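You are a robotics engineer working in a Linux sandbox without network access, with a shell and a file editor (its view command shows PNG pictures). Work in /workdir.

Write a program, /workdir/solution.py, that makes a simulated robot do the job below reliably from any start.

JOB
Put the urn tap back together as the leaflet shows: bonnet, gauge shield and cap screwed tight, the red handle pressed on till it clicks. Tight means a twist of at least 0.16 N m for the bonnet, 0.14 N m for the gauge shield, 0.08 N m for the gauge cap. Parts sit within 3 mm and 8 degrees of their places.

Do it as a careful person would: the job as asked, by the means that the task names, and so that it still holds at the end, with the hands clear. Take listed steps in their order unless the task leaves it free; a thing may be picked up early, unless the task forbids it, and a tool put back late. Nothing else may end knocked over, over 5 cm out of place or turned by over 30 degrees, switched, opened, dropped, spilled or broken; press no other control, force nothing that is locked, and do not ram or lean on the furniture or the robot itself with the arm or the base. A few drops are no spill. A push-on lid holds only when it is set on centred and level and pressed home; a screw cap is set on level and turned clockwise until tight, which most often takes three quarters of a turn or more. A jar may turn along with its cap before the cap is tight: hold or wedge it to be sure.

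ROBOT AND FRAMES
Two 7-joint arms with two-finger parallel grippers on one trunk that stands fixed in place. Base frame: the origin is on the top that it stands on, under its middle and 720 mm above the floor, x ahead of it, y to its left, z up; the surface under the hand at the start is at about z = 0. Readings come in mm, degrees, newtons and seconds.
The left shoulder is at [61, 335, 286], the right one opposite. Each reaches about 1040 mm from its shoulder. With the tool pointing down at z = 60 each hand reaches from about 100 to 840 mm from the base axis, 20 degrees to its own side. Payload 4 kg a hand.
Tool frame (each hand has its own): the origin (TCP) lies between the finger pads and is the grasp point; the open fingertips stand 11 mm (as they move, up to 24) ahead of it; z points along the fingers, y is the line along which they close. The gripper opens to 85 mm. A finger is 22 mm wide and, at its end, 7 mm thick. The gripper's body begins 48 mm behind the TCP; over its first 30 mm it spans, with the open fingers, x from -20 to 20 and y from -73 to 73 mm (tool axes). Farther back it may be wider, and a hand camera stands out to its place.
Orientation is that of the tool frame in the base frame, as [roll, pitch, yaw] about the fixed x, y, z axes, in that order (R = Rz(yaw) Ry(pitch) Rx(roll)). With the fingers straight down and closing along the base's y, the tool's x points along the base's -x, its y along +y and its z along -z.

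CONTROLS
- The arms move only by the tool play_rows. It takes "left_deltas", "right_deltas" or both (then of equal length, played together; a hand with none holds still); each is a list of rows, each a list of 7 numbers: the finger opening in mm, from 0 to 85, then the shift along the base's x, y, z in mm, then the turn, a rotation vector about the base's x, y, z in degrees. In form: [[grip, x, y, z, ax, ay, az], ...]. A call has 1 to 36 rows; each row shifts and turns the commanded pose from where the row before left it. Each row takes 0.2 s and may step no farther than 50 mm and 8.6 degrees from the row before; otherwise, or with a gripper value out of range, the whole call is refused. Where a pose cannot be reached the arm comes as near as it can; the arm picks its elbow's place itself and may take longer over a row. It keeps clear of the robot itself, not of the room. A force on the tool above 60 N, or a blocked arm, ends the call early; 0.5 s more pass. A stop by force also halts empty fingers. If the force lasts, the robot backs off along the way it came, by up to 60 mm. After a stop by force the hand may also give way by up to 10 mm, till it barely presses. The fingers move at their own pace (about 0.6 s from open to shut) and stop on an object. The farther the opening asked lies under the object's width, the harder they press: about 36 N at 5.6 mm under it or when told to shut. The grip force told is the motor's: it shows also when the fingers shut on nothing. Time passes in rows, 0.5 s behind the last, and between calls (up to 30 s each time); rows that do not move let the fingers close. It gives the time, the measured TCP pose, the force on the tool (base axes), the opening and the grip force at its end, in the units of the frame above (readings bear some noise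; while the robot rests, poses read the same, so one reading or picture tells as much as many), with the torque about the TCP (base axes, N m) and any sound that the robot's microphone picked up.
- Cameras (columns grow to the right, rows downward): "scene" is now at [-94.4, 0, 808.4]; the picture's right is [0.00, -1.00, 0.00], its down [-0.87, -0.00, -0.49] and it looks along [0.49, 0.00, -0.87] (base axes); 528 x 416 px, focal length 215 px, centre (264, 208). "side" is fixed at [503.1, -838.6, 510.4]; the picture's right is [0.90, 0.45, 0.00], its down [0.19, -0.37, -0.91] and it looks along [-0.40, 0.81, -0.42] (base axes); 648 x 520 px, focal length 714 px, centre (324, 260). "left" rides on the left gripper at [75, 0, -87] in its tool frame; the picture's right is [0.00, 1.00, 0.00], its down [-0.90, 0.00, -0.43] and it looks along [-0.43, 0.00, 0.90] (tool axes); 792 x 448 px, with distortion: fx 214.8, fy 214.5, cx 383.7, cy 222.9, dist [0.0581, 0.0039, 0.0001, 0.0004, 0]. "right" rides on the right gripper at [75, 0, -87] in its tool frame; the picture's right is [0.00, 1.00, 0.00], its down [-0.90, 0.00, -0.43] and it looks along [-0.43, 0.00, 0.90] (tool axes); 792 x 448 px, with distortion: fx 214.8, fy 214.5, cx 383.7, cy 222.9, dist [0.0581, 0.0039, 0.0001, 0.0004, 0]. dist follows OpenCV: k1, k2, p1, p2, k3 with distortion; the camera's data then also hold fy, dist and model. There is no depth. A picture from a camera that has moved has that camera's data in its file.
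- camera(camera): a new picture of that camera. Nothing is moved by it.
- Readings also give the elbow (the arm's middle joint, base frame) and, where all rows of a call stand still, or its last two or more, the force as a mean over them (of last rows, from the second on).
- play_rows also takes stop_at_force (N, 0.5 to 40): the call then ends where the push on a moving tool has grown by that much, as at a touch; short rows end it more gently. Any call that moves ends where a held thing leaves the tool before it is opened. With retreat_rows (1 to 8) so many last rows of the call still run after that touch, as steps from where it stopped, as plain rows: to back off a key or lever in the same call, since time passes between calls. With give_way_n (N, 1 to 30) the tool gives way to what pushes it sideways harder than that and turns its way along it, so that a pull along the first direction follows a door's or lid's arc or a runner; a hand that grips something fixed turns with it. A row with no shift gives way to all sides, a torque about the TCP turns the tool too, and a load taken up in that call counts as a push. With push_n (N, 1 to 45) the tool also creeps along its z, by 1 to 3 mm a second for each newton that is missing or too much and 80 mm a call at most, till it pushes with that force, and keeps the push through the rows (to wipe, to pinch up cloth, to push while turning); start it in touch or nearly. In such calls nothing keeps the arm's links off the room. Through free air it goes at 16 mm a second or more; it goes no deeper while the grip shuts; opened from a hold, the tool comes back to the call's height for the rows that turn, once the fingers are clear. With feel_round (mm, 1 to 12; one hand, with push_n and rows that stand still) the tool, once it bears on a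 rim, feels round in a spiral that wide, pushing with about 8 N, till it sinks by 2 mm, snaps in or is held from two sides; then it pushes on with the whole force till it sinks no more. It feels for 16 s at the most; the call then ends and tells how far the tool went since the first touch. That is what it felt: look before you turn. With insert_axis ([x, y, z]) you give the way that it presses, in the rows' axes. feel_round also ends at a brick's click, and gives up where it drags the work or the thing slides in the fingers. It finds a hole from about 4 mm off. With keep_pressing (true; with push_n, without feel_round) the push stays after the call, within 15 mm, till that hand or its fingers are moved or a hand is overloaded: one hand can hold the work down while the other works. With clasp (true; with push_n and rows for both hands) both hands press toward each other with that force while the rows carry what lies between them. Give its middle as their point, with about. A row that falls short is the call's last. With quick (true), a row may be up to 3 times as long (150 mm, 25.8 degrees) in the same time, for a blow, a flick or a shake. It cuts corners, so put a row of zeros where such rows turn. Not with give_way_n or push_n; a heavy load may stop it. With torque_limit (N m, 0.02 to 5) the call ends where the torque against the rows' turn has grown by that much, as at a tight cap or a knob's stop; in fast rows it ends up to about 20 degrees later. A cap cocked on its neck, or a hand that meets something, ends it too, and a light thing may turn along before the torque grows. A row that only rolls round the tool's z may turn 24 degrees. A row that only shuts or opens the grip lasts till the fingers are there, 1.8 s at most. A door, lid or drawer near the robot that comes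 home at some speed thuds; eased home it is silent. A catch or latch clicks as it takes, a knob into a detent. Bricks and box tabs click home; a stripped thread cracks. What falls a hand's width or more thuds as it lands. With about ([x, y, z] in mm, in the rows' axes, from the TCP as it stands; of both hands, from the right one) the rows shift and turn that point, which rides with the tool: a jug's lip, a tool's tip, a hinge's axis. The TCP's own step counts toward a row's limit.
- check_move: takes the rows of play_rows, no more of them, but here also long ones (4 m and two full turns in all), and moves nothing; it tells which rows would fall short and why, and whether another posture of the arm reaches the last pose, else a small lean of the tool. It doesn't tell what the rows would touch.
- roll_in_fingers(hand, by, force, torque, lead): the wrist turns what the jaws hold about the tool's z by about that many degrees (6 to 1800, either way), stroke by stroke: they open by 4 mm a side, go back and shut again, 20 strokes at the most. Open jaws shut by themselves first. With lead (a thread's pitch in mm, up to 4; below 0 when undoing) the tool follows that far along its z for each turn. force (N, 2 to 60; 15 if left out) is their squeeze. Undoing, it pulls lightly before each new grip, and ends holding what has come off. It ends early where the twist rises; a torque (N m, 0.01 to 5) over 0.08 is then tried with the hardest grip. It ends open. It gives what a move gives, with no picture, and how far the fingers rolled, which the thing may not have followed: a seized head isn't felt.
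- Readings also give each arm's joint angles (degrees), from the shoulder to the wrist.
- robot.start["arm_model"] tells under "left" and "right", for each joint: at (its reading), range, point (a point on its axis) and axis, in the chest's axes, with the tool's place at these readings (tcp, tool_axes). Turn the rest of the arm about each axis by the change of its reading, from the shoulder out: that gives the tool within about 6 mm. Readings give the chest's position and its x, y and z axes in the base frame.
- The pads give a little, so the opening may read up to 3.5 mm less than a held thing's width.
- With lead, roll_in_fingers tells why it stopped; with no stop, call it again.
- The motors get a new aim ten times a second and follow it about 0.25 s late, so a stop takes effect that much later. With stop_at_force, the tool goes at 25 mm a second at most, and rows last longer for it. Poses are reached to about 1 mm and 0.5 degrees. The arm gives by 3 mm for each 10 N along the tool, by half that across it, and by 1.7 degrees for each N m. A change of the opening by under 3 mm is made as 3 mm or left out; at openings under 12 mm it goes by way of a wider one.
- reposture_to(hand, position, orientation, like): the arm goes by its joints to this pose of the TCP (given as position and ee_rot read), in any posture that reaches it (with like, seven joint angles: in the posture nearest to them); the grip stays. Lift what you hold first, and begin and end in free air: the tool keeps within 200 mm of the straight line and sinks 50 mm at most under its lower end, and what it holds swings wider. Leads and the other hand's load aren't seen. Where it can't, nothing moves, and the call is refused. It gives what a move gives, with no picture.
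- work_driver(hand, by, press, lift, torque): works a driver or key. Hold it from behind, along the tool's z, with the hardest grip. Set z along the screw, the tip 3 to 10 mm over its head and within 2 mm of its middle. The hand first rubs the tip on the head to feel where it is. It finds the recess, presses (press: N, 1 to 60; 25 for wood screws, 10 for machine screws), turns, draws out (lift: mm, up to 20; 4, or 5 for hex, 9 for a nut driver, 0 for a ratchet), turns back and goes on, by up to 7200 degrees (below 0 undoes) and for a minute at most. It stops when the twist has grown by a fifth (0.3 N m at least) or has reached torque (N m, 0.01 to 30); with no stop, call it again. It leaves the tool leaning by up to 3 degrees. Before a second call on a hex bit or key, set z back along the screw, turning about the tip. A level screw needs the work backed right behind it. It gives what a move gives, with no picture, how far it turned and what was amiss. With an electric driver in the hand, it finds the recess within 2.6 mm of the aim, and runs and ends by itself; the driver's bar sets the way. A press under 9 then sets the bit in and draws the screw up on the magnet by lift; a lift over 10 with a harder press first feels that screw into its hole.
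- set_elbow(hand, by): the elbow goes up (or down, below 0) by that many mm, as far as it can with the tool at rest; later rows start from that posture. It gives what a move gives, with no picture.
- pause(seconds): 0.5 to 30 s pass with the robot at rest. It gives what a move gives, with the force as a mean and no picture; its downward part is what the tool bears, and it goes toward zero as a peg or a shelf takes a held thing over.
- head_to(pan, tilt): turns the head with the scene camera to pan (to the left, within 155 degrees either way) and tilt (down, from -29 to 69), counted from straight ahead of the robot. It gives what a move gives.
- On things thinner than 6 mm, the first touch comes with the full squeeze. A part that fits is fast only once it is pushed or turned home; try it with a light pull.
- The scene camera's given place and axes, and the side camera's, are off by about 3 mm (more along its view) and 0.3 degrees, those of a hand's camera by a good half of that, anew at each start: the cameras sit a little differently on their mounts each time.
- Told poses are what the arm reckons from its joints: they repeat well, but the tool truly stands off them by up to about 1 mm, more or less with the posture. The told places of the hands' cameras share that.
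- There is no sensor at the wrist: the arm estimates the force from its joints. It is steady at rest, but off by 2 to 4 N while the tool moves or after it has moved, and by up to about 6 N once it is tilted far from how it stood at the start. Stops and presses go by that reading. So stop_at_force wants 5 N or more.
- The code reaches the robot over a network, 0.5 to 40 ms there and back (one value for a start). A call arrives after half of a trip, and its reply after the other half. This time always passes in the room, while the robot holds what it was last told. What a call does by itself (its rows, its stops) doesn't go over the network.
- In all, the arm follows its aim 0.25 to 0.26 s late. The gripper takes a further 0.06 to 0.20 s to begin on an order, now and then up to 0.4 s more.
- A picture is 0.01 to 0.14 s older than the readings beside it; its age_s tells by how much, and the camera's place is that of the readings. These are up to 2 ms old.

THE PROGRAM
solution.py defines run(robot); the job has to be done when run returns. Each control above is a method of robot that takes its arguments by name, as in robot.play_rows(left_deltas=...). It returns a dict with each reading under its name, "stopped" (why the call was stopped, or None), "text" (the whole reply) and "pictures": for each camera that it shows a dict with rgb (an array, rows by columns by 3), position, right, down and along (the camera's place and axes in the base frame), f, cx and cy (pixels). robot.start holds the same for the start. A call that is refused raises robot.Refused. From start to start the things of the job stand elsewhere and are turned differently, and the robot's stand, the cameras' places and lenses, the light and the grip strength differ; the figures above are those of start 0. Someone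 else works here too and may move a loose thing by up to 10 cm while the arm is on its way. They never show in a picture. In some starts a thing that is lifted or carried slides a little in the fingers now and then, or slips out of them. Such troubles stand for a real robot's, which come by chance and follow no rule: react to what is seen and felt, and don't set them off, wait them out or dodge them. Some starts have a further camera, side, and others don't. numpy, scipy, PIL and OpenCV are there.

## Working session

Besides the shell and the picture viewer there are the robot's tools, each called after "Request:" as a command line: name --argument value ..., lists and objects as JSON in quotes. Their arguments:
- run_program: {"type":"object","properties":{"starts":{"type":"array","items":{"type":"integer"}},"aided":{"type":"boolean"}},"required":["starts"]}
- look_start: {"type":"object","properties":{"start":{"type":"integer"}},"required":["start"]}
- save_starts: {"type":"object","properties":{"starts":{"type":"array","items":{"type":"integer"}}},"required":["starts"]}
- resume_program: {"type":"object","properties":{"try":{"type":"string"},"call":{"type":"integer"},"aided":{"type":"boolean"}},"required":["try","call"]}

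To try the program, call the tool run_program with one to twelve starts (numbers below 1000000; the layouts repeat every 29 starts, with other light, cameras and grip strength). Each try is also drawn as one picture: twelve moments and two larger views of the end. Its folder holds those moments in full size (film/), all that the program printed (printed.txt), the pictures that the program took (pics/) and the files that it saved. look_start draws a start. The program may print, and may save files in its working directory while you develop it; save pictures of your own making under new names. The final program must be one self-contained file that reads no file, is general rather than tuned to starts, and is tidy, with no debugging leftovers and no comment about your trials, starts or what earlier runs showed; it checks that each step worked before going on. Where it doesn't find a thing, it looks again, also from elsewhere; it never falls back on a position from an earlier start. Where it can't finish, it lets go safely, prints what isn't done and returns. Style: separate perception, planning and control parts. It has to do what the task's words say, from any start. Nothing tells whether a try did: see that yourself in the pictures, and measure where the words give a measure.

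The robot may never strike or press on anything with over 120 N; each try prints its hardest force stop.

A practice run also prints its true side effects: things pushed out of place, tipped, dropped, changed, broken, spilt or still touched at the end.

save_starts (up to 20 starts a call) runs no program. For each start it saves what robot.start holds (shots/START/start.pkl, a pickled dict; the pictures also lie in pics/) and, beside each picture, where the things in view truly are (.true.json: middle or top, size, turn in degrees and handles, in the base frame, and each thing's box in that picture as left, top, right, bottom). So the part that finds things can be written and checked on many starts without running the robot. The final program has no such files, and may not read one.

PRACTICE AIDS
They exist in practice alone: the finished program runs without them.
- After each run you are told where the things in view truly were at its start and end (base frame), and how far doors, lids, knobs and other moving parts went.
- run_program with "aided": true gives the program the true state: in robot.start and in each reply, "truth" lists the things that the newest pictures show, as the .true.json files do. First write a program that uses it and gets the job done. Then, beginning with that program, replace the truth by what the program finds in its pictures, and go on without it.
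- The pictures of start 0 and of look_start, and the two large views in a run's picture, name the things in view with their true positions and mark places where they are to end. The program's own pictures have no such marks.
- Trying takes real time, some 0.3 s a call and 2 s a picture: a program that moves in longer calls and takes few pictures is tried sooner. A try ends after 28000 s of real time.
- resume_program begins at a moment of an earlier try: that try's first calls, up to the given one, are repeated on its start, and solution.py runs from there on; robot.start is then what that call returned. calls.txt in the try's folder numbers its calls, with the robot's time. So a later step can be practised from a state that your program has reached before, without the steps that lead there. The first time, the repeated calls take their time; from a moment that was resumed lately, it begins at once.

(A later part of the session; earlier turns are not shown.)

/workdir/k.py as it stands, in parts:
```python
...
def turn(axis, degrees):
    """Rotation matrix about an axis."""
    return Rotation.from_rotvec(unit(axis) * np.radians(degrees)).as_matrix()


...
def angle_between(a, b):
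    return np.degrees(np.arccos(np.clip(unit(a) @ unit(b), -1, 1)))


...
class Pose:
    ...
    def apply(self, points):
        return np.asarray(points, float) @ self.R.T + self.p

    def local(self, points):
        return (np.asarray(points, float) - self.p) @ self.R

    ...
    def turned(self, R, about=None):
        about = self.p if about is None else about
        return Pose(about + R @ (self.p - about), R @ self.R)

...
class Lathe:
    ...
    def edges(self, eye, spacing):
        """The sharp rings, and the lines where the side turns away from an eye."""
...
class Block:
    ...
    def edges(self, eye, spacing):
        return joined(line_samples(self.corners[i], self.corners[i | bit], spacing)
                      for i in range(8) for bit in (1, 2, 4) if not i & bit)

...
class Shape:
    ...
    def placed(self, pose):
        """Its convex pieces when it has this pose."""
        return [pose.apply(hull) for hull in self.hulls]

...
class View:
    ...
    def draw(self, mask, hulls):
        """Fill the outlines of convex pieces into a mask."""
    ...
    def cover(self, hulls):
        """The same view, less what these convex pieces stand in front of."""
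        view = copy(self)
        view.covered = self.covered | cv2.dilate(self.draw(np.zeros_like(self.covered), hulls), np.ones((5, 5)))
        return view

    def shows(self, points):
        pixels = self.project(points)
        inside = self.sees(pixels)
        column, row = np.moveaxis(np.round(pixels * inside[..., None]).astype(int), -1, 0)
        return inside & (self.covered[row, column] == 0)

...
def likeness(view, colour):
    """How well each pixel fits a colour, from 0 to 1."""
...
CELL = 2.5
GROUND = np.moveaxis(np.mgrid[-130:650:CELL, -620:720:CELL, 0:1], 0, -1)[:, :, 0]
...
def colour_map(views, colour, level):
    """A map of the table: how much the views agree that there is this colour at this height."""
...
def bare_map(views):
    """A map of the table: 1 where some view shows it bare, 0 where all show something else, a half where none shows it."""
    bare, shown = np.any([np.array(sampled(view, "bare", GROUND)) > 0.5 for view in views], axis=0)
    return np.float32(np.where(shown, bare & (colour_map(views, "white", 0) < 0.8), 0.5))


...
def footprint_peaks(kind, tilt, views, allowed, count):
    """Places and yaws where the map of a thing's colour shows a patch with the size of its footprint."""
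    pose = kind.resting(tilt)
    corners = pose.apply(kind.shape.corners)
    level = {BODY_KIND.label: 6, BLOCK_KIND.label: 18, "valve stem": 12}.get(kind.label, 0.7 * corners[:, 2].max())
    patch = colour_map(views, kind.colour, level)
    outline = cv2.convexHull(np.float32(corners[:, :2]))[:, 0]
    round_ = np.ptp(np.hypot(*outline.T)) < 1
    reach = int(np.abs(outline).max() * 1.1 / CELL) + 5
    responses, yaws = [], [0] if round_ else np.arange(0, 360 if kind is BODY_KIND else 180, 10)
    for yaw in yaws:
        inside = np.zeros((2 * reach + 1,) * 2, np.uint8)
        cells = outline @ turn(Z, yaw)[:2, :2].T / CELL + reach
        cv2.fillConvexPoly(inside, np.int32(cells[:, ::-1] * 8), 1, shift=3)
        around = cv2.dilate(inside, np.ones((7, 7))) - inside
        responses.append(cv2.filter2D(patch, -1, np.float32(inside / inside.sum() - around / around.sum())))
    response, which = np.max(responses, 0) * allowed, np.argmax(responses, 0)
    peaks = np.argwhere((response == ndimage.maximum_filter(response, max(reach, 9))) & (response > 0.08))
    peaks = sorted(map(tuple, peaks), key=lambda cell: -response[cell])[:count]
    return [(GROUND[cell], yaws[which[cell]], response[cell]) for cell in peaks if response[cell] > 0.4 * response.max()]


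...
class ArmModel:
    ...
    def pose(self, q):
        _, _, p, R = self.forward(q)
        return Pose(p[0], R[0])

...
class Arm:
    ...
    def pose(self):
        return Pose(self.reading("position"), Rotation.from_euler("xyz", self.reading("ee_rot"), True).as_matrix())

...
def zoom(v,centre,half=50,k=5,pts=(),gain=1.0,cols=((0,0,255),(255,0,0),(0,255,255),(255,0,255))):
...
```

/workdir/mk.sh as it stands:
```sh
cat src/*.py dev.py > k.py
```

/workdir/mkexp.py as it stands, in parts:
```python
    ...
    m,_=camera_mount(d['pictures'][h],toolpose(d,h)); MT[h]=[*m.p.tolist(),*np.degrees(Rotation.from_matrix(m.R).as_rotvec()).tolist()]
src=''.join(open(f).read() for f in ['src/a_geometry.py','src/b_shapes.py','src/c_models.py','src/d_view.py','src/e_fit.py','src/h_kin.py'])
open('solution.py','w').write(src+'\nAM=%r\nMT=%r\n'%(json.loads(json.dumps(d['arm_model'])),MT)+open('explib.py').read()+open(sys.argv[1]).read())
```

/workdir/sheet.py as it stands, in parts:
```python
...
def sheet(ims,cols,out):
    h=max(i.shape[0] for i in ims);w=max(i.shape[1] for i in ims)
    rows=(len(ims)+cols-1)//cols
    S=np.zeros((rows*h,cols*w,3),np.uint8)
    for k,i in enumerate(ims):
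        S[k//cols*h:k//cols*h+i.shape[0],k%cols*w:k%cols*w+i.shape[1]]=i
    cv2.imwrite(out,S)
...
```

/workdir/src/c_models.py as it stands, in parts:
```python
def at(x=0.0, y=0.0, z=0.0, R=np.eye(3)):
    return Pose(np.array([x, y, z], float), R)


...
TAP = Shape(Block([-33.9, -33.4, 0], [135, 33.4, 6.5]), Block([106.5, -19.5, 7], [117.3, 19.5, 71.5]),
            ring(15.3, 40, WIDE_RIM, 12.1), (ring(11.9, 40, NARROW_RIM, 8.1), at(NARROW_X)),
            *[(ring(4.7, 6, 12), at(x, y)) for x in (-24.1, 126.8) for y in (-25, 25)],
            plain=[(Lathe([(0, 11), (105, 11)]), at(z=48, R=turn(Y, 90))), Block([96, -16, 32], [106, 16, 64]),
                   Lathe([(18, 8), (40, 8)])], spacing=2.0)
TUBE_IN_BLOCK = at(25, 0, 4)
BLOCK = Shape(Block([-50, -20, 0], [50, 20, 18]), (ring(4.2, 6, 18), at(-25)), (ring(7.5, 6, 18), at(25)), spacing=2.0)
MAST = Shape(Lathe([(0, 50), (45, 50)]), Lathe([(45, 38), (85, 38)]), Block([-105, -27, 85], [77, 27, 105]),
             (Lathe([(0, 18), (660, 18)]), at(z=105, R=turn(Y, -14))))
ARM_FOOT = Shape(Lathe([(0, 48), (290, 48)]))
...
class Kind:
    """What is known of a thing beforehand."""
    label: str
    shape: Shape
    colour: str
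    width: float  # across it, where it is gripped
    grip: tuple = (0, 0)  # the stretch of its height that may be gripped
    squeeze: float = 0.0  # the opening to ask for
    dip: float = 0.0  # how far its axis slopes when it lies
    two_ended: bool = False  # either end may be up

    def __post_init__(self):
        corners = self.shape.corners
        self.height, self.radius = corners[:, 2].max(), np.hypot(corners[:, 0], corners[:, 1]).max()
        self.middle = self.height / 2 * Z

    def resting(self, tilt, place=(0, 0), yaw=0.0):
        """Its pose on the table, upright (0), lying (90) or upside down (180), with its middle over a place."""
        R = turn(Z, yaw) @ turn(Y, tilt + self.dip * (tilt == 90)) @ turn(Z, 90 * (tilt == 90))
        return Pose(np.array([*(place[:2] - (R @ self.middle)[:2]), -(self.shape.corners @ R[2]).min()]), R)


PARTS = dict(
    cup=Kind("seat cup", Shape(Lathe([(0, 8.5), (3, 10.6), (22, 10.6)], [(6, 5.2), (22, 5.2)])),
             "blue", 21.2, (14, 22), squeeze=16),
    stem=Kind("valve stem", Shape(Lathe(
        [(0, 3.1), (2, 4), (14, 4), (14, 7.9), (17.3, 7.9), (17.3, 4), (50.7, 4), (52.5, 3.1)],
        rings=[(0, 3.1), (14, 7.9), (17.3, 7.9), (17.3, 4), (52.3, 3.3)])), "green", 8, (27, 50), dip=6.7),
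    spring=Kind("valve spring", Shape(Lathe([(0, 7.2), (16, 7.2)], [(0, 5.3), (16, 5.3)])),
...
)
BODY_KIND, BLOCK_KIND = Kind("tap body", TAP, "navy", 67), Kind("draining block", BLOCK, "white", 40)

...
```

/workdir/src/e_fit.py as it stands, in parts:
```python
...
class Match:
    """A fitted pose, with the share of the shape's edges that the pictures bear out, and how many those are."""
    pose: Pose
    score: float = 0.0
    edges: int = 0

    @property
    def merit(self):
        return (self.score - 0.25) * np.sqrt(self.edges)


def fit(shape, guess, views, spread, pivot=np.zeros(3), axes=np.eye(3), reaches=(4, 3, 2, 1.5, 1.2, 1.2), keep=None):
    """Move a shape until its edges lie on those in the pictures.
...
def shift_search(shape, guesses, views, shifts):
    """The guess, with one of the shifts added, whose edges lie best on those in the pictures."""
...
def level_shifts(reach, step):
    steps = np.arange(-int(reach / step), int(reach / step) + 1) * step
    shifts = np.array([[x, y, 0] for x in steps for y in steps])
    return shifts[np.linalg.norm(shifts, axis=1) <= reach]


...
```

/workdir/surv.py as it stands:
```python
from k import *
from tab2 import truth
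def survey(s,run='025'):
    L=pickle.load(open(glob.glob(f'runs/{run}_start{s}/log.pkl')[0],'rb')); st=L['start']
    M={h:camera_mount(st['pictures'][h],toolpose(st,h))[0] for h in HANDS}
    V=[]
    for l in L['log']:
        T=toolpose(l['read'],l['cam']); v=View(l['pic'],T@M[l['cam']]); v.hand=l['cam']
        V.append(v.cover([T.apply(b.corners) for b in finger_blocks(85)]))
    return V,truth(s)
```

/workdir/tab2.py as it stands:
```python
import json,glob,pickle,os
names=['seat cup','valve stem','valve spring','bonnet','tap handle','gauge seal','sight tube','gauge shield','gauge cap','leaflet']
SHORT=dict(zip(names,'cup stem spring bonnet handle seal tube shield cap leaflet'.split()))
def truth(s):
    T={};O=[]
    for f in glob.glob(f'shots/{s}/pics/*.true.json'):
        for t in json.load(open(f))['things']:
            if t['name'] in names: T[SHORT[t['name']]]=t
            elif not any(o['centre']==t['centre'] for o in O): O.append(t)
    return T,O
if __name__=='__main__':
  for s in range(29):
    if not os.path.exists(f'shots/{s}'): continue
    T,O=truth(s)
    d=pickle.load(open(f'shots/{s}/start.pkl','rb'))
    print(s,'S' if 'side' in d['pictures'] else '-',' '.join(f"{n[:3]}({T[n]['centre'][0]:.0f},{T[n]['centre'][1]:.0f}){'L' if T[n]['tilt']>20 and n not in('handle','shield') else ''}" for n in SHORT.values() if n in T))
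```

View /workdir/v/a.png

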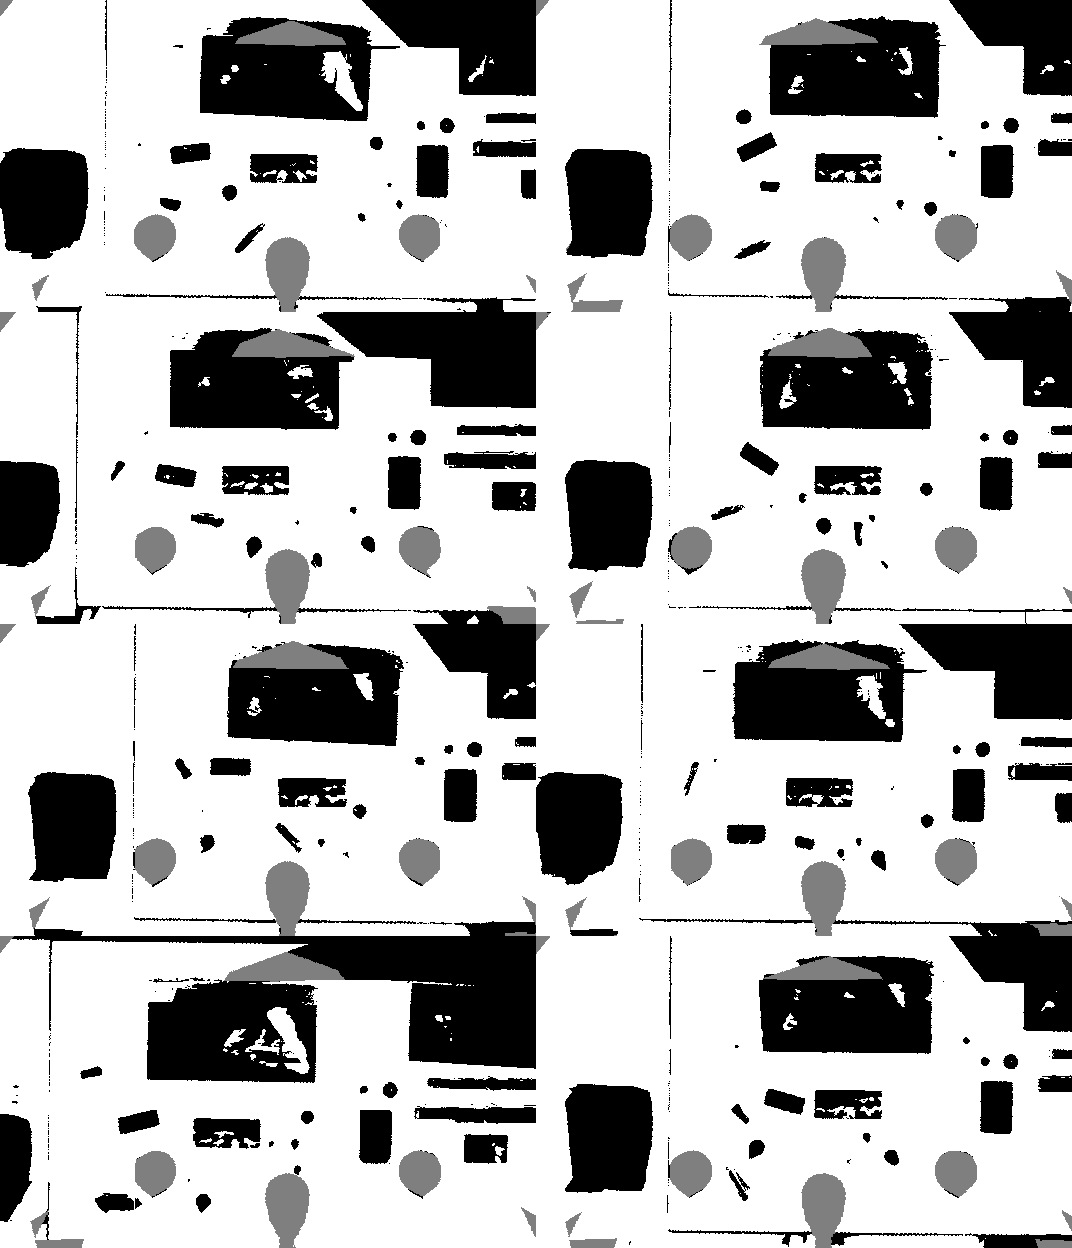

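```bash
cd /workdir && cat > src/g_find.py <<'E'


def tilt_of(pose):
    """0 for an upright thing, 90 for one that lies, 180 for one upside down."""
    return 90 * round(angle_between(pose.axis, Z) / 90)


def silhouette_colour(kind, pose, views):
    """How well a thing in this pose would have its colour in the pictures."""
    shares = []
    for view in views:
        mask = view.draw(np.zeros_like(view.covered), kind.shape.placed(pose)) > view.covered
        if mask.any():
            shares.append(likeness(view, kind.colour)[mask].mean())
    return np.mean(shares) if shares else 0.0


def footprint_peaks(kind, tilt, views, bare, count=4):
    """Places and yaws where a patch of a thing's colour, with the size of its footprint, has bare table round it."""
    corners = kind.resting(tilt).apply(kind.shape.corners)
    patch = colour_map(views, kind.colour, min(kind.level, 0.7 * corners[:, 2].max()))
    outline = cv2.convexHull(np.float32(corners[:, :2]))[:, 0]
    reach = int(np.hypot(*outline.T).max() / CELL) + 8
    responses, yaws = [], [0] if np.ptp(np.hypot(*outline.T)) < 1 else np.arange(0, 360 if kind is BODY_KIND else 180, 10)
    for yaw in yaws:
        inside = np.zeros((2 * reach + 1,) * 2, np.uint8)
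        cells = outline @ turn(Z, yaw)[:2, :2].T / CELL + reach
        cv2.fillConvexPoly(inside, np.int32(cells[:, ::-1] * 8), 1, shift=3)
        near, far = (cv2.dilate(inside, np.ones((n, n))) for n in (7, 13))
        inside, near, far = (np.float32(ring_ / ring_.sum()) for ring_ in (inside, near - inside, far - near))
        responses.append(cv2.filter2D(patch, -1, inside - near) * (0.1 + cv2.filter2D(bare, -1, far) ** 2))
    response, which = np.max(responses, 0), np.argmax(responses, 0)
    peaks = np.argwhere((response == ndimage.maximum_filter(response, reach)) & (response > max(0.06, 0.3 * response.max())))
    return [(GROUND[cell], yaws[which[cell]]) for cell in sorted(map(tuple, peaks), key=lambda c: -response[c])[:count]]


def nearest_views(views, place, count=3):
    seeing = [view for view in views if view.shows(place[None])[0]]
    return sorted(seeing, key=lambda view: np.linalg.norm(view.pose.p - place))[:count]


def settle(kind, guess, views, reach, turns=0.0):
    """Fit a thing that rests on the table, from a guess that may be off by reach and turned by up to turns."""
    middle = guess.apply(kind.middle)
    views = nearest_views(views, middle)
    if not views:
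        return Match(guess)
    if kind.round and tilt_of(guess) != 90:
        turns = 0.0
    pixel = np.linalg.norm(views[0].pose.p - middle) / views[0].focal[0]
    guesses = [guess.turned(turn(Z, yaw), middle) for yaw in np.linspace(-turns, turns, 2 * int(turns ** 0.5 * 0.8) + 1)]
    guess = shift_search(kind.shape, guesses, views, level_shifts(reach, max(pixel, reach / 10)))
    match = fit(kind.shape, guess, views, (3, 3, 0.5, 0, 0, min(turns, 5)), kind.middle, reaches=(2, 1.5, 1.2, 1.2))
    match.colour = silhouette_colour(kind, match.pose, views)
    return match


def candidates(kind, views, bare, tilts):
    """Matches for a thing anywhere on the table, the likeliest first."""
    matches = []
    for tilt in tilts:
        for place, yaw in footprint_peaks(kind, tilt, views, bare):
            flips = (0, 180) if tilt == 90 and not kind.two_ended or kind is BLOCK_KIND else (0,)
            matches += [settle(kind, kind.resting(tilt, place, yaw + flip), views, 8, 8 if kind.long else 30) for flip in flips]
    return sorted(matches, key=lambda match: -match.score * match.colour)
E
python3 - <<'E'
s=open('src/c_models.py').read()
s=s.replace('''    two_ended: bool = False  # either end may be up
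''','''    two_ended: bool = False  # either end may be up
    level: float = 99.0  # the height at which its colour is looked for, at most
''')
s=s.replace('''        self.middle = self.height / 2 * Z
''','''        self.middle = self.height / 2 * Z
        self.round = all(isinstance(piece, Lathe) for piece, _ in self.shape.pieces)
        self.long = np.ptp(corners, axis=0).max() > 45
''')
s=s.replace('(27, 50), dip=6.7)','(27, 50), dip=6.7, level=12)')
s=s.replace('Kind("tap body", TAP, "navy", 67), Kind("draining block", BLOCK, "white", 40)','Kind("tap body", TAP, "navy", 67, level=6), Kind("draining block", BLOCK, "white", 40)')
open('src/c_models.py','w').write(s)
s=open('src/e_fit.py').read()
s=s.replace("    edges: int = 0\n","    edges: int = 0\n    colour: float = 0.0\n")
open('src/e_fit.py','w').write(s)
E
sh mk.sh; cat > t16.py <<'E'
from surv import *
for s in map(int,sys.argv[2:]):
    V,(T,O)=survey(s)
    hulls=MAST.hulls+ARM_FOOT.placed(at(60,330))+ARM_FOOT.placed(at(60,-330))
    V=[v.cover(hulls) for v in V]; b=bare_map(V); out=[]; t=time.time()
    for n in sys.argv[1].split(','):
        k={**PARTS,'tap':BODY_KIND,'block':BLOCK_KIND}[n]
        M=candidates(k,V,b,(0,90) if n in PARTS else (0,))
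        tr=np.array(T[n]['centre'][:2]) if n in T else (np.array(T['tube']['centre'][:2]) if n=='block' else None)
        def e(m): return np.linalg.norm((m.pose.apply(k.middle) if n!='block' else (m.pose@TUBE_IN_BLOCK).p)[:2]-tr) if tr is not None else 0
        f=lambda m:'t%d s%.2f c%.2f e%.0f'%(tilt_of(m.pose),m.score,m.colour,e(m))
        out.append(n+' '+' / '.join(f(m) for m in M[:2]))
        if M: V=[v.cover(k.shape.placed(M[0].pose)) for v in V]
    print(s,'%.0fs'%(time.time()-t),' | '.join(out))
E
python3 t16.py tap,block,bonnet,cap,cup,handle,seal,stem,shield,spring 1 7 9 13 > o1.txt & python3 t16.py tap,block,bonnet,cap,cup,handle,seal,stem,shield,spring 19 22 24 25 > o2.txt; wait; cat o1.txt o2.txt
```

```text
1 11s tap t0 s0.26 c0.29 e0 / t0 s0.26 c0.29 e0 | block t0 s0.16 c0.44 e55 / t0 s0.18 c0.34 e54 | bonnet t0 s0.76 c0.54 e1 / t90 s0.31 c0.47 e2 | cap t0 s0.79 c0.61 e1 / t0 s0.41 c0.64 e184 | cup t0 s0.92 c0.78 e1 / t90 s0.56 c0.73 e3 | handle t90 s0.67 c0.90 e1 / t90 s0.39 c0.88 e1 | seal t0 s0.85 c0.72 e1 / t90 s0.55 c0.69 e2 | stem t0 s0.67 c0.54 e1 / t90 s0.31 c0.35 e10 | shield t90 s0.46 c0.87 e3 / t90 s0.38 c0.84 e684 | spring t90 s0.64 c0.86 e291 / t0 s0.48 c0.95 e166
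7 8s tap t0 s0.57 c0.39 e0 / t0 s0.34 c0.38 e0 | block t0 s0.10 c0.45 e84 / t0 s0.09 c0.50 e666 | bonnet t0 s0.82 c0.59 e1 / t90 s0.28 c0.51 e0 | cap t0 s0.83 c0.88 e1 / t0 s0.44 c0.60 e288 | cup t0 s0.87 c0.80 e1 / t90 s0.48 c0.74 e2 | handle t90 s0.57 c0.90 e1 / t90 s0.46 c0.87 e1 | seal t0 s0.90 c0.74 e0 / t90 s0.54 c0.75 e2 | stem t0 s0.65 c0.66 e1 / t90 s0.26 c0.43 e12 | shield t90 s0.49 c0.98 e241 / t90 s0.39 c0.86 e1 | spring t90 s0.53 c0.88 e120 / t90 s0.64 c0.72 e3
9 9s tap t0 s0.69 c0.31 e0 / t0 s0.41 c0.31 e0 | block t0 s0.28 c0.39 e5 / t0 s0.27 c0.38 e51 | bonnet t0 s0.89 c0.58 e0 / t90 s0.33 c0.52 e8 | cap t0 s0.79 c0.85 e1 / t90 s0.35 c0.81 e9 | cup t0 s0.87 c0.75 e0 / t90 s0.54 c0.72 e3 | handle t90 s0.69 c0.86 e1 / t90 s0.31 c0.78 e3 | seal t0 s0.78 c0.69 e2 / t90 s0.51 c0.63 e5 | stem t0 s0.64 c0.58 e1 / t90 s0.23 c0.33 e11 | shield t90 s0.44 c0.88 e2 / t90 s0.35 c0.89 e641 | spring t90 s0.58 c0.99 e464 / t0 s0.57 c0.94 e319
13 8s tap t0 s0.68 c0.37 e0 / t0 s0.41 c0.36 e0 | block t0 s0.19 c0.75 e118 / t0 s0.16 c0.75 e169 | bonnet t0 s0.77 c0.49 e0 / t90 s0.31 c0.44 e1 | cap t0 s0.88 c0.84 e0 / t0 s0.47 c0.66 e245 | cup t0 s0.80 c0.75 e1 / t90 s0.51 c0.69 e3 | handle t90 s0.77 c0.88 e0 / t90 s0.48 c0.87 e3 | seal t0 s0.84 c0.67 e1 / t90 s0.56 c0.67 e2 | stem t0 s0.58 c0.55 e1 / t90 s0.23 c0.29 e15 | shield t90 s0.46 c0.68 e8 / t90 s0.33 c0.93 e817 | spring t90 s0.48 c0.92 e532 / t0 s0.47 c0.92 e400
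19 11s tap t0 s0.65 c0.35 e0 / t0 s0.39 c0.35 e0 | block t0 s0.24 c0.46 e8 / t0 s0.19 c0.46 e52 | bonnet t0 s0.75 c0.70 e1 / t90 s0.28 c0.64 e8 | cap t0 s0.81 c0.90 e2 / t90 s0.39 c0.88 e5 | cup t0 s0.93 c0.78 e0 / t90 s0.45 c0.73 e2 | handle t90 s0.61 c0.89 e1 / t90 s0.38 c0.87 e1 | seal t0 s0.84 c0.64 e1 / t90 s0.59 c0.61 e3 | stem t0 s0.46 c0.58 e1 / t90 s0.20 c0.25 e5 | shield t90 s0.44 c0.74 e6 / t90 s0.31 c0.92 e590 | spring t90 s0.55 c0.91 e508 / t90 s0.55 c0.90 e366
22 9s tap t0 s0.62 c0.37 e0 / t0 s0.40 c0.34 e0 | block t0 s0.20 c0.42 e224 / t0 s0.17 c0.43 e198 | bonnet t0 s0.71 c0.58 e2 / t90 s0.33 c0.52 e6 | cap t0 s0.75 c0.86 e2 / t0 s0.33 c0.57 e224 | cup t0 s0.71 c0.76 e2 / t90 s0.58 c0.71 e3 | handle t90 s0.60 c0.88 e1 / t90 s0.46 c0.86 e1 | seal t0 s0.63 c0.59 e1 / t90 s0.54 c0.61 e2 | stem t0 s0.66 c0.57 e1 / t90 s0.25 c0.36 e13 | shield t90 s0.35 c0.94 e200 / t90 s0.26 c0.98 e828 | spring t90 s0.53 c0.99 e345 / t0 s0.51 c0.83 e2
24 9s tap t0 s0.64 c0.33 e0 / t0 s0.35 c0.31 e0 | block t0 s0.24 c0.45 e44 / t0 s0.24 c0.45 e8 | bonnet t0 s0.87 c0.59 e1 / t90 s0.32 c0.59 e2 | cap t0 s0.76 c0.53 e0 / t0 s0.44 c0.61 e216 | cup t0 s0.86 c0.70 e1 / t90 s0.57 c0.65 e2 | handle t90 s0.71 c0.92 e0 / t90 s0.49 c0.90 e3 | seal t0 s0.90 c0.68 e0 / t90 s0.48 c0.63 e3 | stem t0 s0.69 c0.66 e2 / t90 s0.45 c0.49 e19 | shield t90 s0.33 c0.95 e953 / t90 s0.33 c0.83 e1073 | spring t0 s0.53 c0.97 e267 / t90 s0.43 c1.00 e424
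25 8s tap t0 s0.73 c0.34 e0 / t0 s0.44 c0.34 e0 | block t0 s0.12 c0.65 e397 / t0 s0.11 c0.65 e350 | bonnet t0 s0.85 c0.62 e1 / t90 s0.30 c0.55 e6 | cap t0 s0.90 c0.85 e1 / t90 s0.40 c0.86 e6 | cup t0 s0.91 c0.75 e0 / t90 s0.50 c0.69 e3 | handle t90 s0.82 c0.84 e1 / t90 s0.48 c0.80 e2 | seal t0 s0.96 c0.83 e1 / t90 s0.47 c0.84 e3 | stem t0 s0.73 c0.68 e1 / t90 s0.19 c0.36 e5 | shield t90 s0.44 c0.94 e216 / t90 s0.47 c0.75 e4 | spring t90 s0.50 c0.90 e570 / t90 s0.52 c0.87 e420
```

```bash
cd /workdir && cat > t18.py <<'E'
from surv import *
ims=[]
for s in map(int,sys.argv[1:]):
    V,(T,O)=survey(s); t=time.time()
    hulls=MAST.hulls+ARM_FOOT.placed(at(60,330))+ARM_FOOT.placed(at(60,-330))
    V=[v.cover(hulls) for v in V]
    for c,l in (('white',16),('metal',11)):
        b=colour_map(V,c,l)
        ims.append(np.uint8(np.dstack([b]*3)[::-1,::-1]*255))
    tr=np.array([*T['tube']['centre'][:2],10])
    Z_=[zoom(v,tr,(39,39),2) for v in nearest_views(V,tr,4)]
    tr=np.array([*T['spring']['centre'][:2],8]); Z2=[zoom(v,tr,(13,13),6) for v in nearest_views(V,tr,2)]
    ims.append(np.vstack([np.hstack(Z_[:3]),np.hstack([Z_[3]]+Z2)]))
sheet(ims,3,'v/a.png')
E
python3 t18.py 1 13 25
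```

```text
(no output)
```

View /workdir/v/a.png

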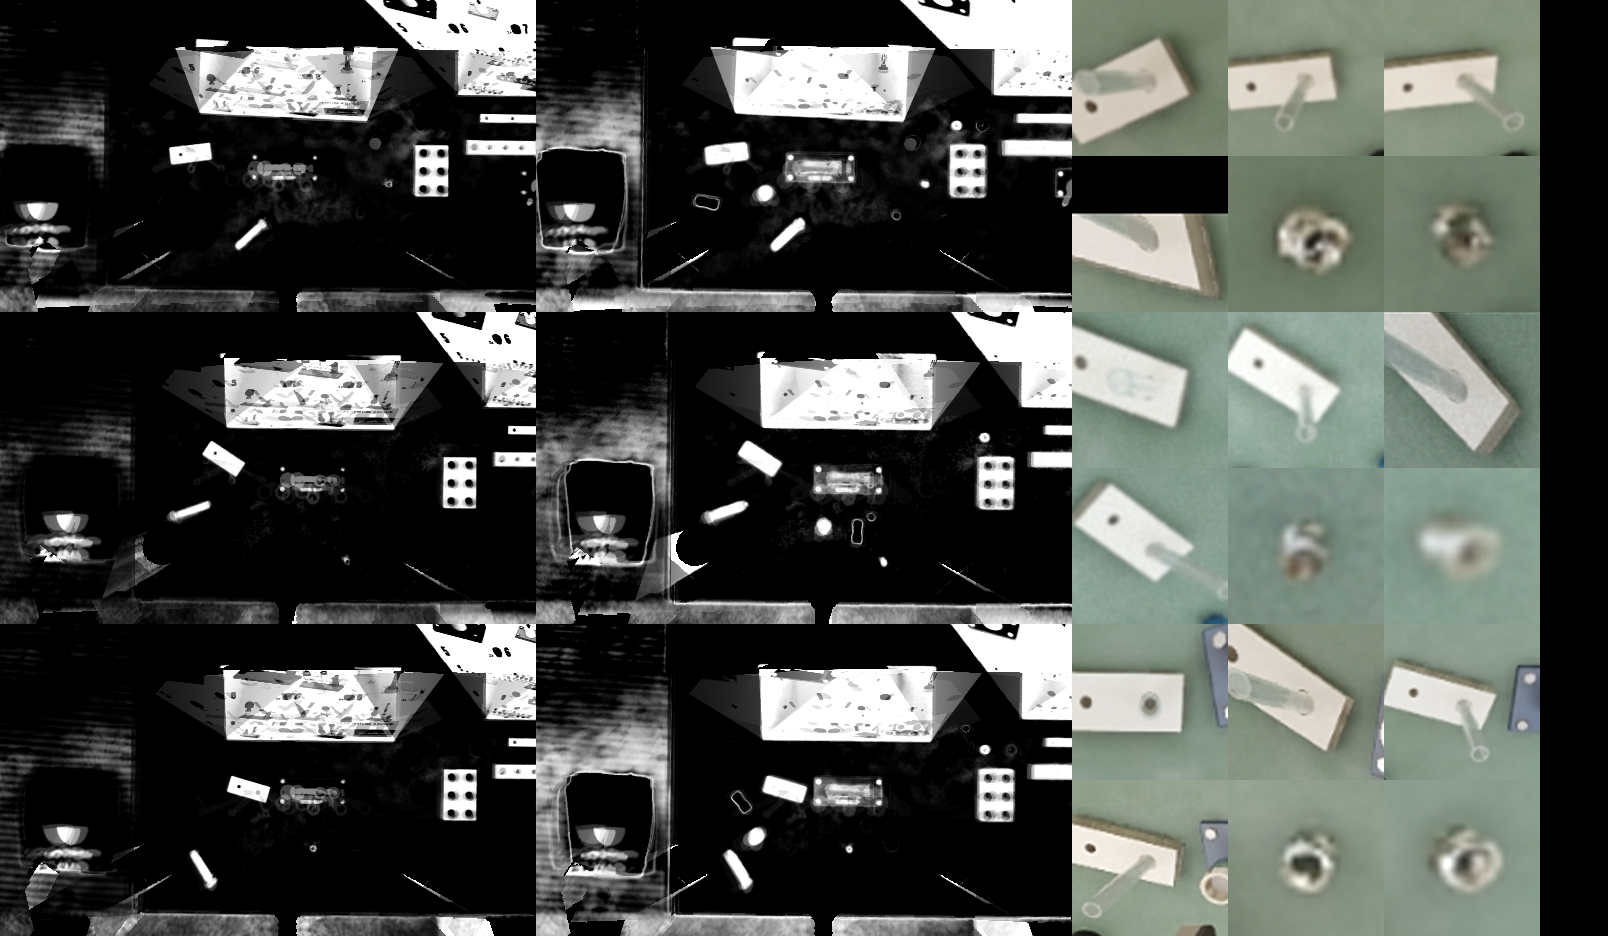

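```bash
cd /workdir && python3 - <<'E'
s=open('src/g_find.py').read()
s=s.replace("[0] if np.ptp(np.hypot(*outline.T)) < 1 else","[0] if kind.round and tilt != 90 else")
s=s.replace("return [(GROUND[cell], yaws[which[cell]]) for cell in sorted(map(tuple, peaks), key=lambda c: -response[c])[:count]]",
"peaks = sorted(map(tuple, peaks), key=lambda cell: -response[cell])[:count]\n    return [(GROUND[cell], yaws[which[cell]], response[cell]) for cell in peaks]")
s=s.replace('''        for place, yaw in footprint_peaks(kind, tilt, views, bare):
            flips = (0, 180) if tilt == 90 and not kind.two_ended or kind is BLOCK_KIND else (0,)
            matches += [settle(kind, kind.resting(tilt, place, yaw + flip), views, 8, 8 if kind.long else 30) for flip in flips]
    return sorted(matches, key=lambda match: -match.score * match.colour)
''','''        for place, yaw, response in footprint_peaks(kind, tilt, views, bare):
            for flip in (0, 180) if tilt == 90 and not kind.two_ended or kind is BLOCK_KIND else (0,):
                match = settle(kind, kind.resting(tilt, place, yaw + flip), views, 8, 8 if kind.long else 30)
                match.footprint = response
                matches.append(match)
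    return sorted(matches, key=lambda match: -match.score * match.colour * match.footprint)
''')
open('src/g_find.py','w').write(s)
E
sh mk.sh; sed -i "s/f=lambda m:'t%d s%.2f c%.2f e%.0f'%(tilt_of(m.pose),m.score,m.colour,e(m))/f=lambda m:'t%d s%.0f c%.0f r%.0f e%.0f'%(tilt_of(m.pose),m.score*100,m.colour*100,m.footprint*100,e(m))/; s/for m in M\[:2\]/for m in M[:1]+[m for m in M[1:] if np.linalg.norm(m.pose.apply(k.middle)-M[0].pose.apply(k.middle))>25 or n in('block','shield','spring')][:2]/" t16.py
python3 t16.py tap,block,bonnet,cap,cup,handle,seal,stem,shield,spring 1 7 9 13 > o1.txt & python3 t16.py tap,block,bonnet,cap,cup,handle,seal,stem,shield,spring 19 22 24 25 > o2.txt; wait; cat o1.txt o2.txt
```

```text
1 11s tap t0 s26 c29 r35 e0 | block t0 s68 c87 r86 e0 / t0 s58 c86 r86 e50 / t0 s52 c70 r58 e739 | bonnet t0 s76 c54 r53 e1 / t0 s14 c19 r24 e493 / t90 s11 c17 r21 e500 | cap t0 s79 c61 r65 e1 / t0 s41 c64 r54 e184 / t90 s31 c57 r29 e178 | cup t0 s92 c78 r74 e1 | handle t90 s67 c90 r81 e1 / t0 s19 c44 r20 e21 | seal t0 s85 c72 r83 e1 | stem t0 s67 c54 r50 e1 / t90 s14 c27 r27 e18 | shield t90 s46 c87 r79 e3 / t90 s38 c84 r61 e684 / t90 s29 c67 r79 e7 | spring t90 s57 c77 r78 e1 / t0 s48 c95 r59 e166 / t90 s46 c83 r71 e166
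7 9s tap t0 s57 c39 r43 e0 / t0 s34 c38 r43 e0 | block t0 s52 c88 r84 e1 / t0 s47 c88 r84 e50 / t0 s50 c69 r61 e686 | bonnet t0 s82 c59 r50 e1 / t0 s13 c17 r23 e594 / t90 s10 c16 r20 e593 | cap t0 s83 c88 r85 e1 / t0 s44 c60 r69 e288 / t90 s32 c57 r44 e287 | cup t0 s87 c80 r83 e1 | handle t90 s57 c90 r84 e1 / t0 s26 c62 r33 e20 | seal t0 s90 c74 r82 e0 | stem t0 s65 c66 r69 e1 | shield t90 s39 c86 r85 e1 / t90 s34 c87 r68 e852 / t90 s33 c67 r85 e7 | spring t90 s63 c72 r85 e3 / t0 s49 c82 r90 e2 / t0 s43 c92 r62 e116
9 11s tap t0 s69 c31 r37 e0 / t0 s41 c31 r37 e0 / t0 s24 c27 r39 e0 | block t0 s75 c81 r86 e1 / t0 s65 c81 r86 e50 / t0 s53 c69 r59 e706 | bonnet t0 s89 c58 r54 e0 / t0 s14 c18 r21 e429 / t90 s10 c15 r19 e434 | cap t0 s79 c85 r87 e1 / t0 s41 c53 r49 e292 / t90 s31 c57 r30 e286 | cup t0 s87 c75 r69 e0 / t0 s17 c52 r23 e667 | handle t90 s69 c86 r77 e1 / t0 s21 c50 r17 e19 | seal t0 s78 c69 r82 e2 | stem t0 s64 c58 r48 e1 | shield t90 s43 c88 r84 e2 / t90 s28 c82 r84 e3 / t90 s32 c87 r63 e697 | spring t0 s57 c94 r56 e319 / t90 s51 c84 r68 e318 / t0 s50 c74 r72 e3
13 9s tap t0 s68 c37 r41 e0 / t0 s41 c36 r41 e0 | block t0 s63 c89 r87 e1 / t0 s56 c89 r87 e51 / t0 s55 c68 r61 e730 | bonnet t0 s77 c49 r51 e0 / t0 s14 c17 r23 e453 / t90 s13 c16 r20 e448 | cap t0 s88 c84 r87 e0 / t0 s47 c66 r70 e245 / t90 s32 c59 r46 e240 | cup t0 s80 c75 r83 e1 | handle t90 s77 c88 r77 e0 | seal t0 s84 c67 r83 e1 | stem t0 s58 c55 r56 e1 | shield t90 s46 c68 r79 e8 / t90 s33 c86 r66 e876 / t90 s30 c85 r66 e872 | spring t0 s57 c75 r82 e2 / t90 s44 c88 r76 e400 / t0 s47 c92 r62 e400
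19 9s tap t0 s65 c35 r38 e0 / t0 s39 c35 r38 e0 | block t0 s71 c92 r89 e1 / t0 s64 c92 r89 e50 / t0 s54 c67 r58 e661 | bonnet t0 s75 c70 r68 e1 / t0 s14 c19 r25 e640 / t90 s11 c18 r22 e639 | cap t0 s81 c90 r91 e2 / t0 s37 c61 r65 e325 / t90 s33 c56 r44 e321 | cup t0 s93 c78 r79 e0 | handle t90 s61 c89 r85 e1 | seal t0 s84 c64 r79 e1 | stem t0 s46 c58 r59 e1 | shield t90 s44 c74 r80 e6 / t90 s35 c82 r65 e661 / t90 s34 c81 r65 e653 | spring t0 s56 c73 r79 e1 / t90 s47 c88 r78 e369 / t0 s48 c96 r65 e367
22 11s tap t0 s62 c37 r37 e0 / t0 s40 c34 r37 e0 / t0 s22 c27 r35 e0 | block t0 s56 c80 r86 e0 / t0 s49 c80 r86 e50 / t0 s44 c70 r61 e656 | bonnet t0 s71 c58 r60 e2 / t0 s16 c17 r22 e324 / t90 s10 c16 r20 e328 | cap t0 s75 c86 r83 e2 / t0 s33 c57 r41 e224 / t90 s20 c55 r23 e216 | cup t0 s71 c76 r81 e2 | handle t90 s60 c88 r86 e1 | seal t0 s63 c59 r76 e1 | stem t0 s66 c57 r50 e1 | shield t90 s54 c88 r80 e0 / t90 s29 c85 r80 e1 / t90 s28 c88 r65 e871 | spring t0 s51 c83 r83 e2 / t90 s50 c82 r71 e183 / t90 s46 c70 r78 e4
24 10s tap t0 s64 c33 r42 e0 / t0 s35 c31 r42 e0 / t0 s20 c27 r40 e0 | block t0 s77 c82 r84 e1 / t0 s65 c82 r84 e50 / t0 s44 c68 r60 e676 | bonnet t0 s87 c59 r59 e1 / t0 s14 c19 r27 e486 / t90 s13 c17 r24 e485 | cap t0 s76 c53 r62 e0 / t0 s44 c61 r62 e216 / t90 s29 c62 r41 e211 | cup t0 s86 c70 r87 e1 | handle t90 s71 c92 r81 e0 | seal t0 s90 c68 r71 e0 / t90 s6 c20 r23 e849 | stem t0 s69 c66 r68 e2 / t90 s45 c49 r38 e19 / t90 s37 c40 r38 e22 | shield t90 s31 c84 r60 e872 / t90 s30 c83 r60 e869 / t90 s33 c95 r41 e953 | spring t90 s60 c76 r82 e2 / t0 s52 c76 r89 e4 / t90 s49 c92 r76 e268
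25 9s tap t0 s73 c34 r39 e0 / t0 s44 c34 r39 e0 | block t0 s85 c88 r89 e1 / t0 s77 c88 r89 e50 / t0 s53 c67 r59 e668 | bonnet t0 s85 c62 r58 e1 / t0 s14 c18 r24 e600 / t90 s8 c17 r21 e599 | cap t0 s90 c85 r90 e1 / t0 s45 c54 r62 e381 / t90 s32 c50 r42 e377 | cup t0 s91 c75 r83 e0 | handle t90 s82 c84 r80 e1 | seal t0 s96 c83 r81 e1 | stem t0 s73 c68 r64 e1 | shield t90 s47 c75 r88 e4 / t90 s35 c78 r88 e3 / t90 s35 c83 r64 e882 | spring t0 s59 c63 r77 e2 / t0 s46 c94 r64 e421 / t90 s59 c56 r71 e1
```

```bash
cd /workdir && cat > t19.py <<'E'
from surv import *
V,(T,O)=survey(1)
hulls=MAST.hulls+ARM_FOOT.placed(at(60,330))+ARM_FOOT.placed(at(60,-330))
V=[v.cover(hulls) for v in V]; b=bare_map(V)
print(footprint_peaks(BODY_KIND,0,V,b))
M=candidates(BODY_KIND,V,b,(0,)); ims=[]
for m in M[:2]:
    print(m)
    for v in nearest_views(V,m.pose.p): ims.append(zoom(v,m.pose.apply([50,0,30]),(70,50),3,[m.pose.apply(TAP.edges(m.pose.local(v.pose.p))[0])]))
V,(T,O)=survey(24)
tr=np.array([*T['shield']['centre']])
for v in nearest_views(V,tr,3): ims.append(zoom(v,tr,(70,50),3))
sheet(ims,3,'v/a.png')
E
python3 t19.py
```

```text
[(array([ 192.5, -610. ,    0. ]), np.int64(270), np.float32(0.3494661)), (array([ 192.5, -607.5,    0. ]), np.int64(270), np.float32(0.3494661)), (array([ 192.5, -605. ,    0. ]), np.int64(270), np.float32(0.3494661)), (array([ 192.5, -602.5,    0. ]), np.int64(270), np.float32(0.3494661))]
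Match(pose=Pose(p=array([ 190.21, -614.71,    0.03]), R=array([[-0.04,  1.  ,  0.  ],
       [-1.  , -0.04,  0.  ],
       [ 0.  , -0.  ,  1.  ]])), score=np.float64(0.26423316847276573), edges=1766, colour=np.float32(0.28802943))
Match(pose=Pose(p=array([ 190.21, -614.77,    0.02]), R=array([[-0.04,  1.  ,  0.  ],
       [-1.  , -0.04,  0.  ],
       [ 0.  , -0.  ,  1.  ]])), score=np.float64(0.2639135338459404), edges=1766, colour=np.float32(0.28806707))
```

View /workdir/v/a.png

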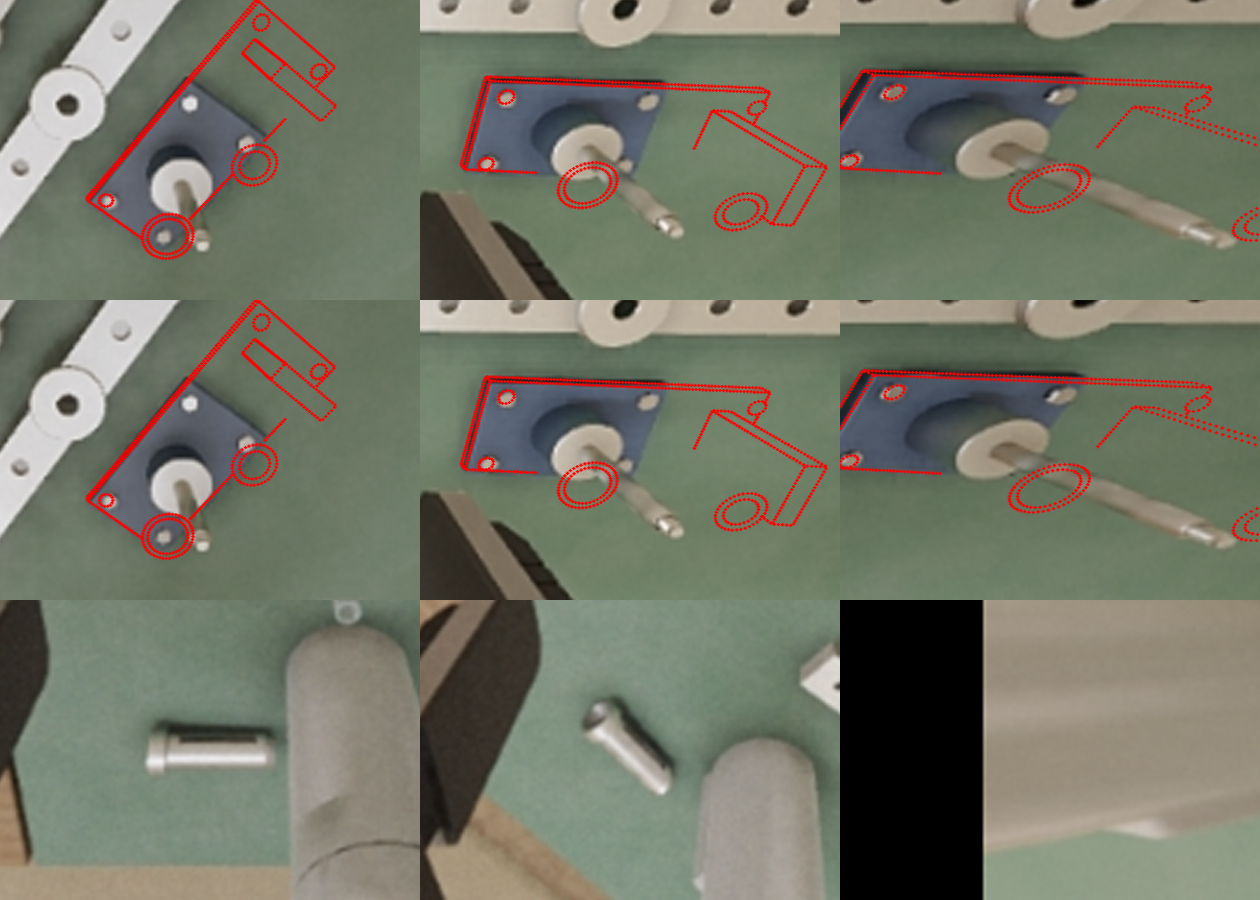

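```bash
cd /workdir && for r in 014 019 020 021; do echo == $r; grep -hE "stop_at_force|feel_round|^roll|bottom" runs/${r}_start0/printed.txt | tail -n 9 | sed -E "s/q \[[^]]*\]//; s/M \[[^]]*\]//" | cut -c1-330; done; grep -h "^    [a-z_]*\b" runs/025_start9/calls.txt | head -3; head -c 600 runs/025_start9/calls.txt
```

```text
== 014
roll | t 214.9 [265.6  23.5  96. ] F [-0.7  0.9 -0.4]  w 60.8 0.1   {'fingers rolled': 540.0, 'strokes': 4}
roll | t 252.6 [265.8  23.5  94.6] F [0.4 0.5 0. ]  w 60.8 0.1  the twist at the wrist rose to the torque asked for {'fingers rolled': 203.0, 'strokes': 4}
== 019
by (0, 0, -10) {'stop_at_force': 5} | t 361.4 [265.2 -48.8 267.6] F [-1.5  0.9  0.9]  w 23.0 36.1   
by (0, 0, -70) {'stop_at_force': 5} | t 364.8 [264.7 -48.8 198. ] F [0.8 0.4 1. ]  w 23.0 35.6   
bottom [72.9  0.1 97.2]
by (0, 0, -4) {'stop_at_force': 5} | t 366.0 [264.8 -48.5 193.9] F [ 0.  -0.1  1.2]  w 23.0 36.3   
bottom [72.6  0.2 93.1]
by (0, 0, -4) {'stop_at_force': 5} | t 367.2 [264.9 -48.5 190.4] F [ 0.  -0.4  2.7]  w 23.0 35.4   
bottom [72.6  0.3 89.6]
by (0, 0, -4) {'stop_at_force': 5} | t 368.3 [264.8 -48.4 190.3] F [-0.2  0.   1.7]  w 23.0 35.4  stopped in row 3 (left hand): the force on the tool changed  
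bottom [72.5  0.2 89.5]
== 020
by (0, 0, 0) {'push_n': 10, 'feel_round': 3} | t 375.0 [264.8 -47.3 188.2] F [ 0.7 -0.5  0.6]  w 23.0 35.9  stopped in row 1 (left hand): it sank and bears again, or is {'the left tool went since the f': '[0.0, 0.6, -0.1]'}
roll | t 425.2 [265.2 -44.8 184.5] F [0.5 0.3 0.2]  w 35.3 0.1   {'fingers rolled': '540.0', 'strokes': '5'}
roll | t 467.1 [265.3 -44.9 182.4] F [-2.1  0.7 -0.2]  w 35.6 0.1  the twist at the wrist rose to the torque asked for {'fingers rolled': '412.0', 'strokes': '5'}
== 021
1 0.9 s play_rows
2 5.0 s play_rows
3 5.9 s set_elbow
4 8.0 s reposture_to
5 8.9 s play_rows
6 12.7 s play_rows
7 13.5 s set_elbow
8 23.0 s reposture_to
9 23.0 s camera
10 25.3 s play_rows
11 25.4 s camera
12 28.2 s play_rows
13 28.3 s camera
14 30.8 s play_rows
15 30.8 s camera
16 35.5 s play_rows
17 35.5 s camera
18 38.0 s play_rows
19 38.0 s camera
20 40.2 s play_rows
21 40.2 s camera
22 42.0 s play_rows
23 42.0 s camera
24 46.7 s play_rows
```

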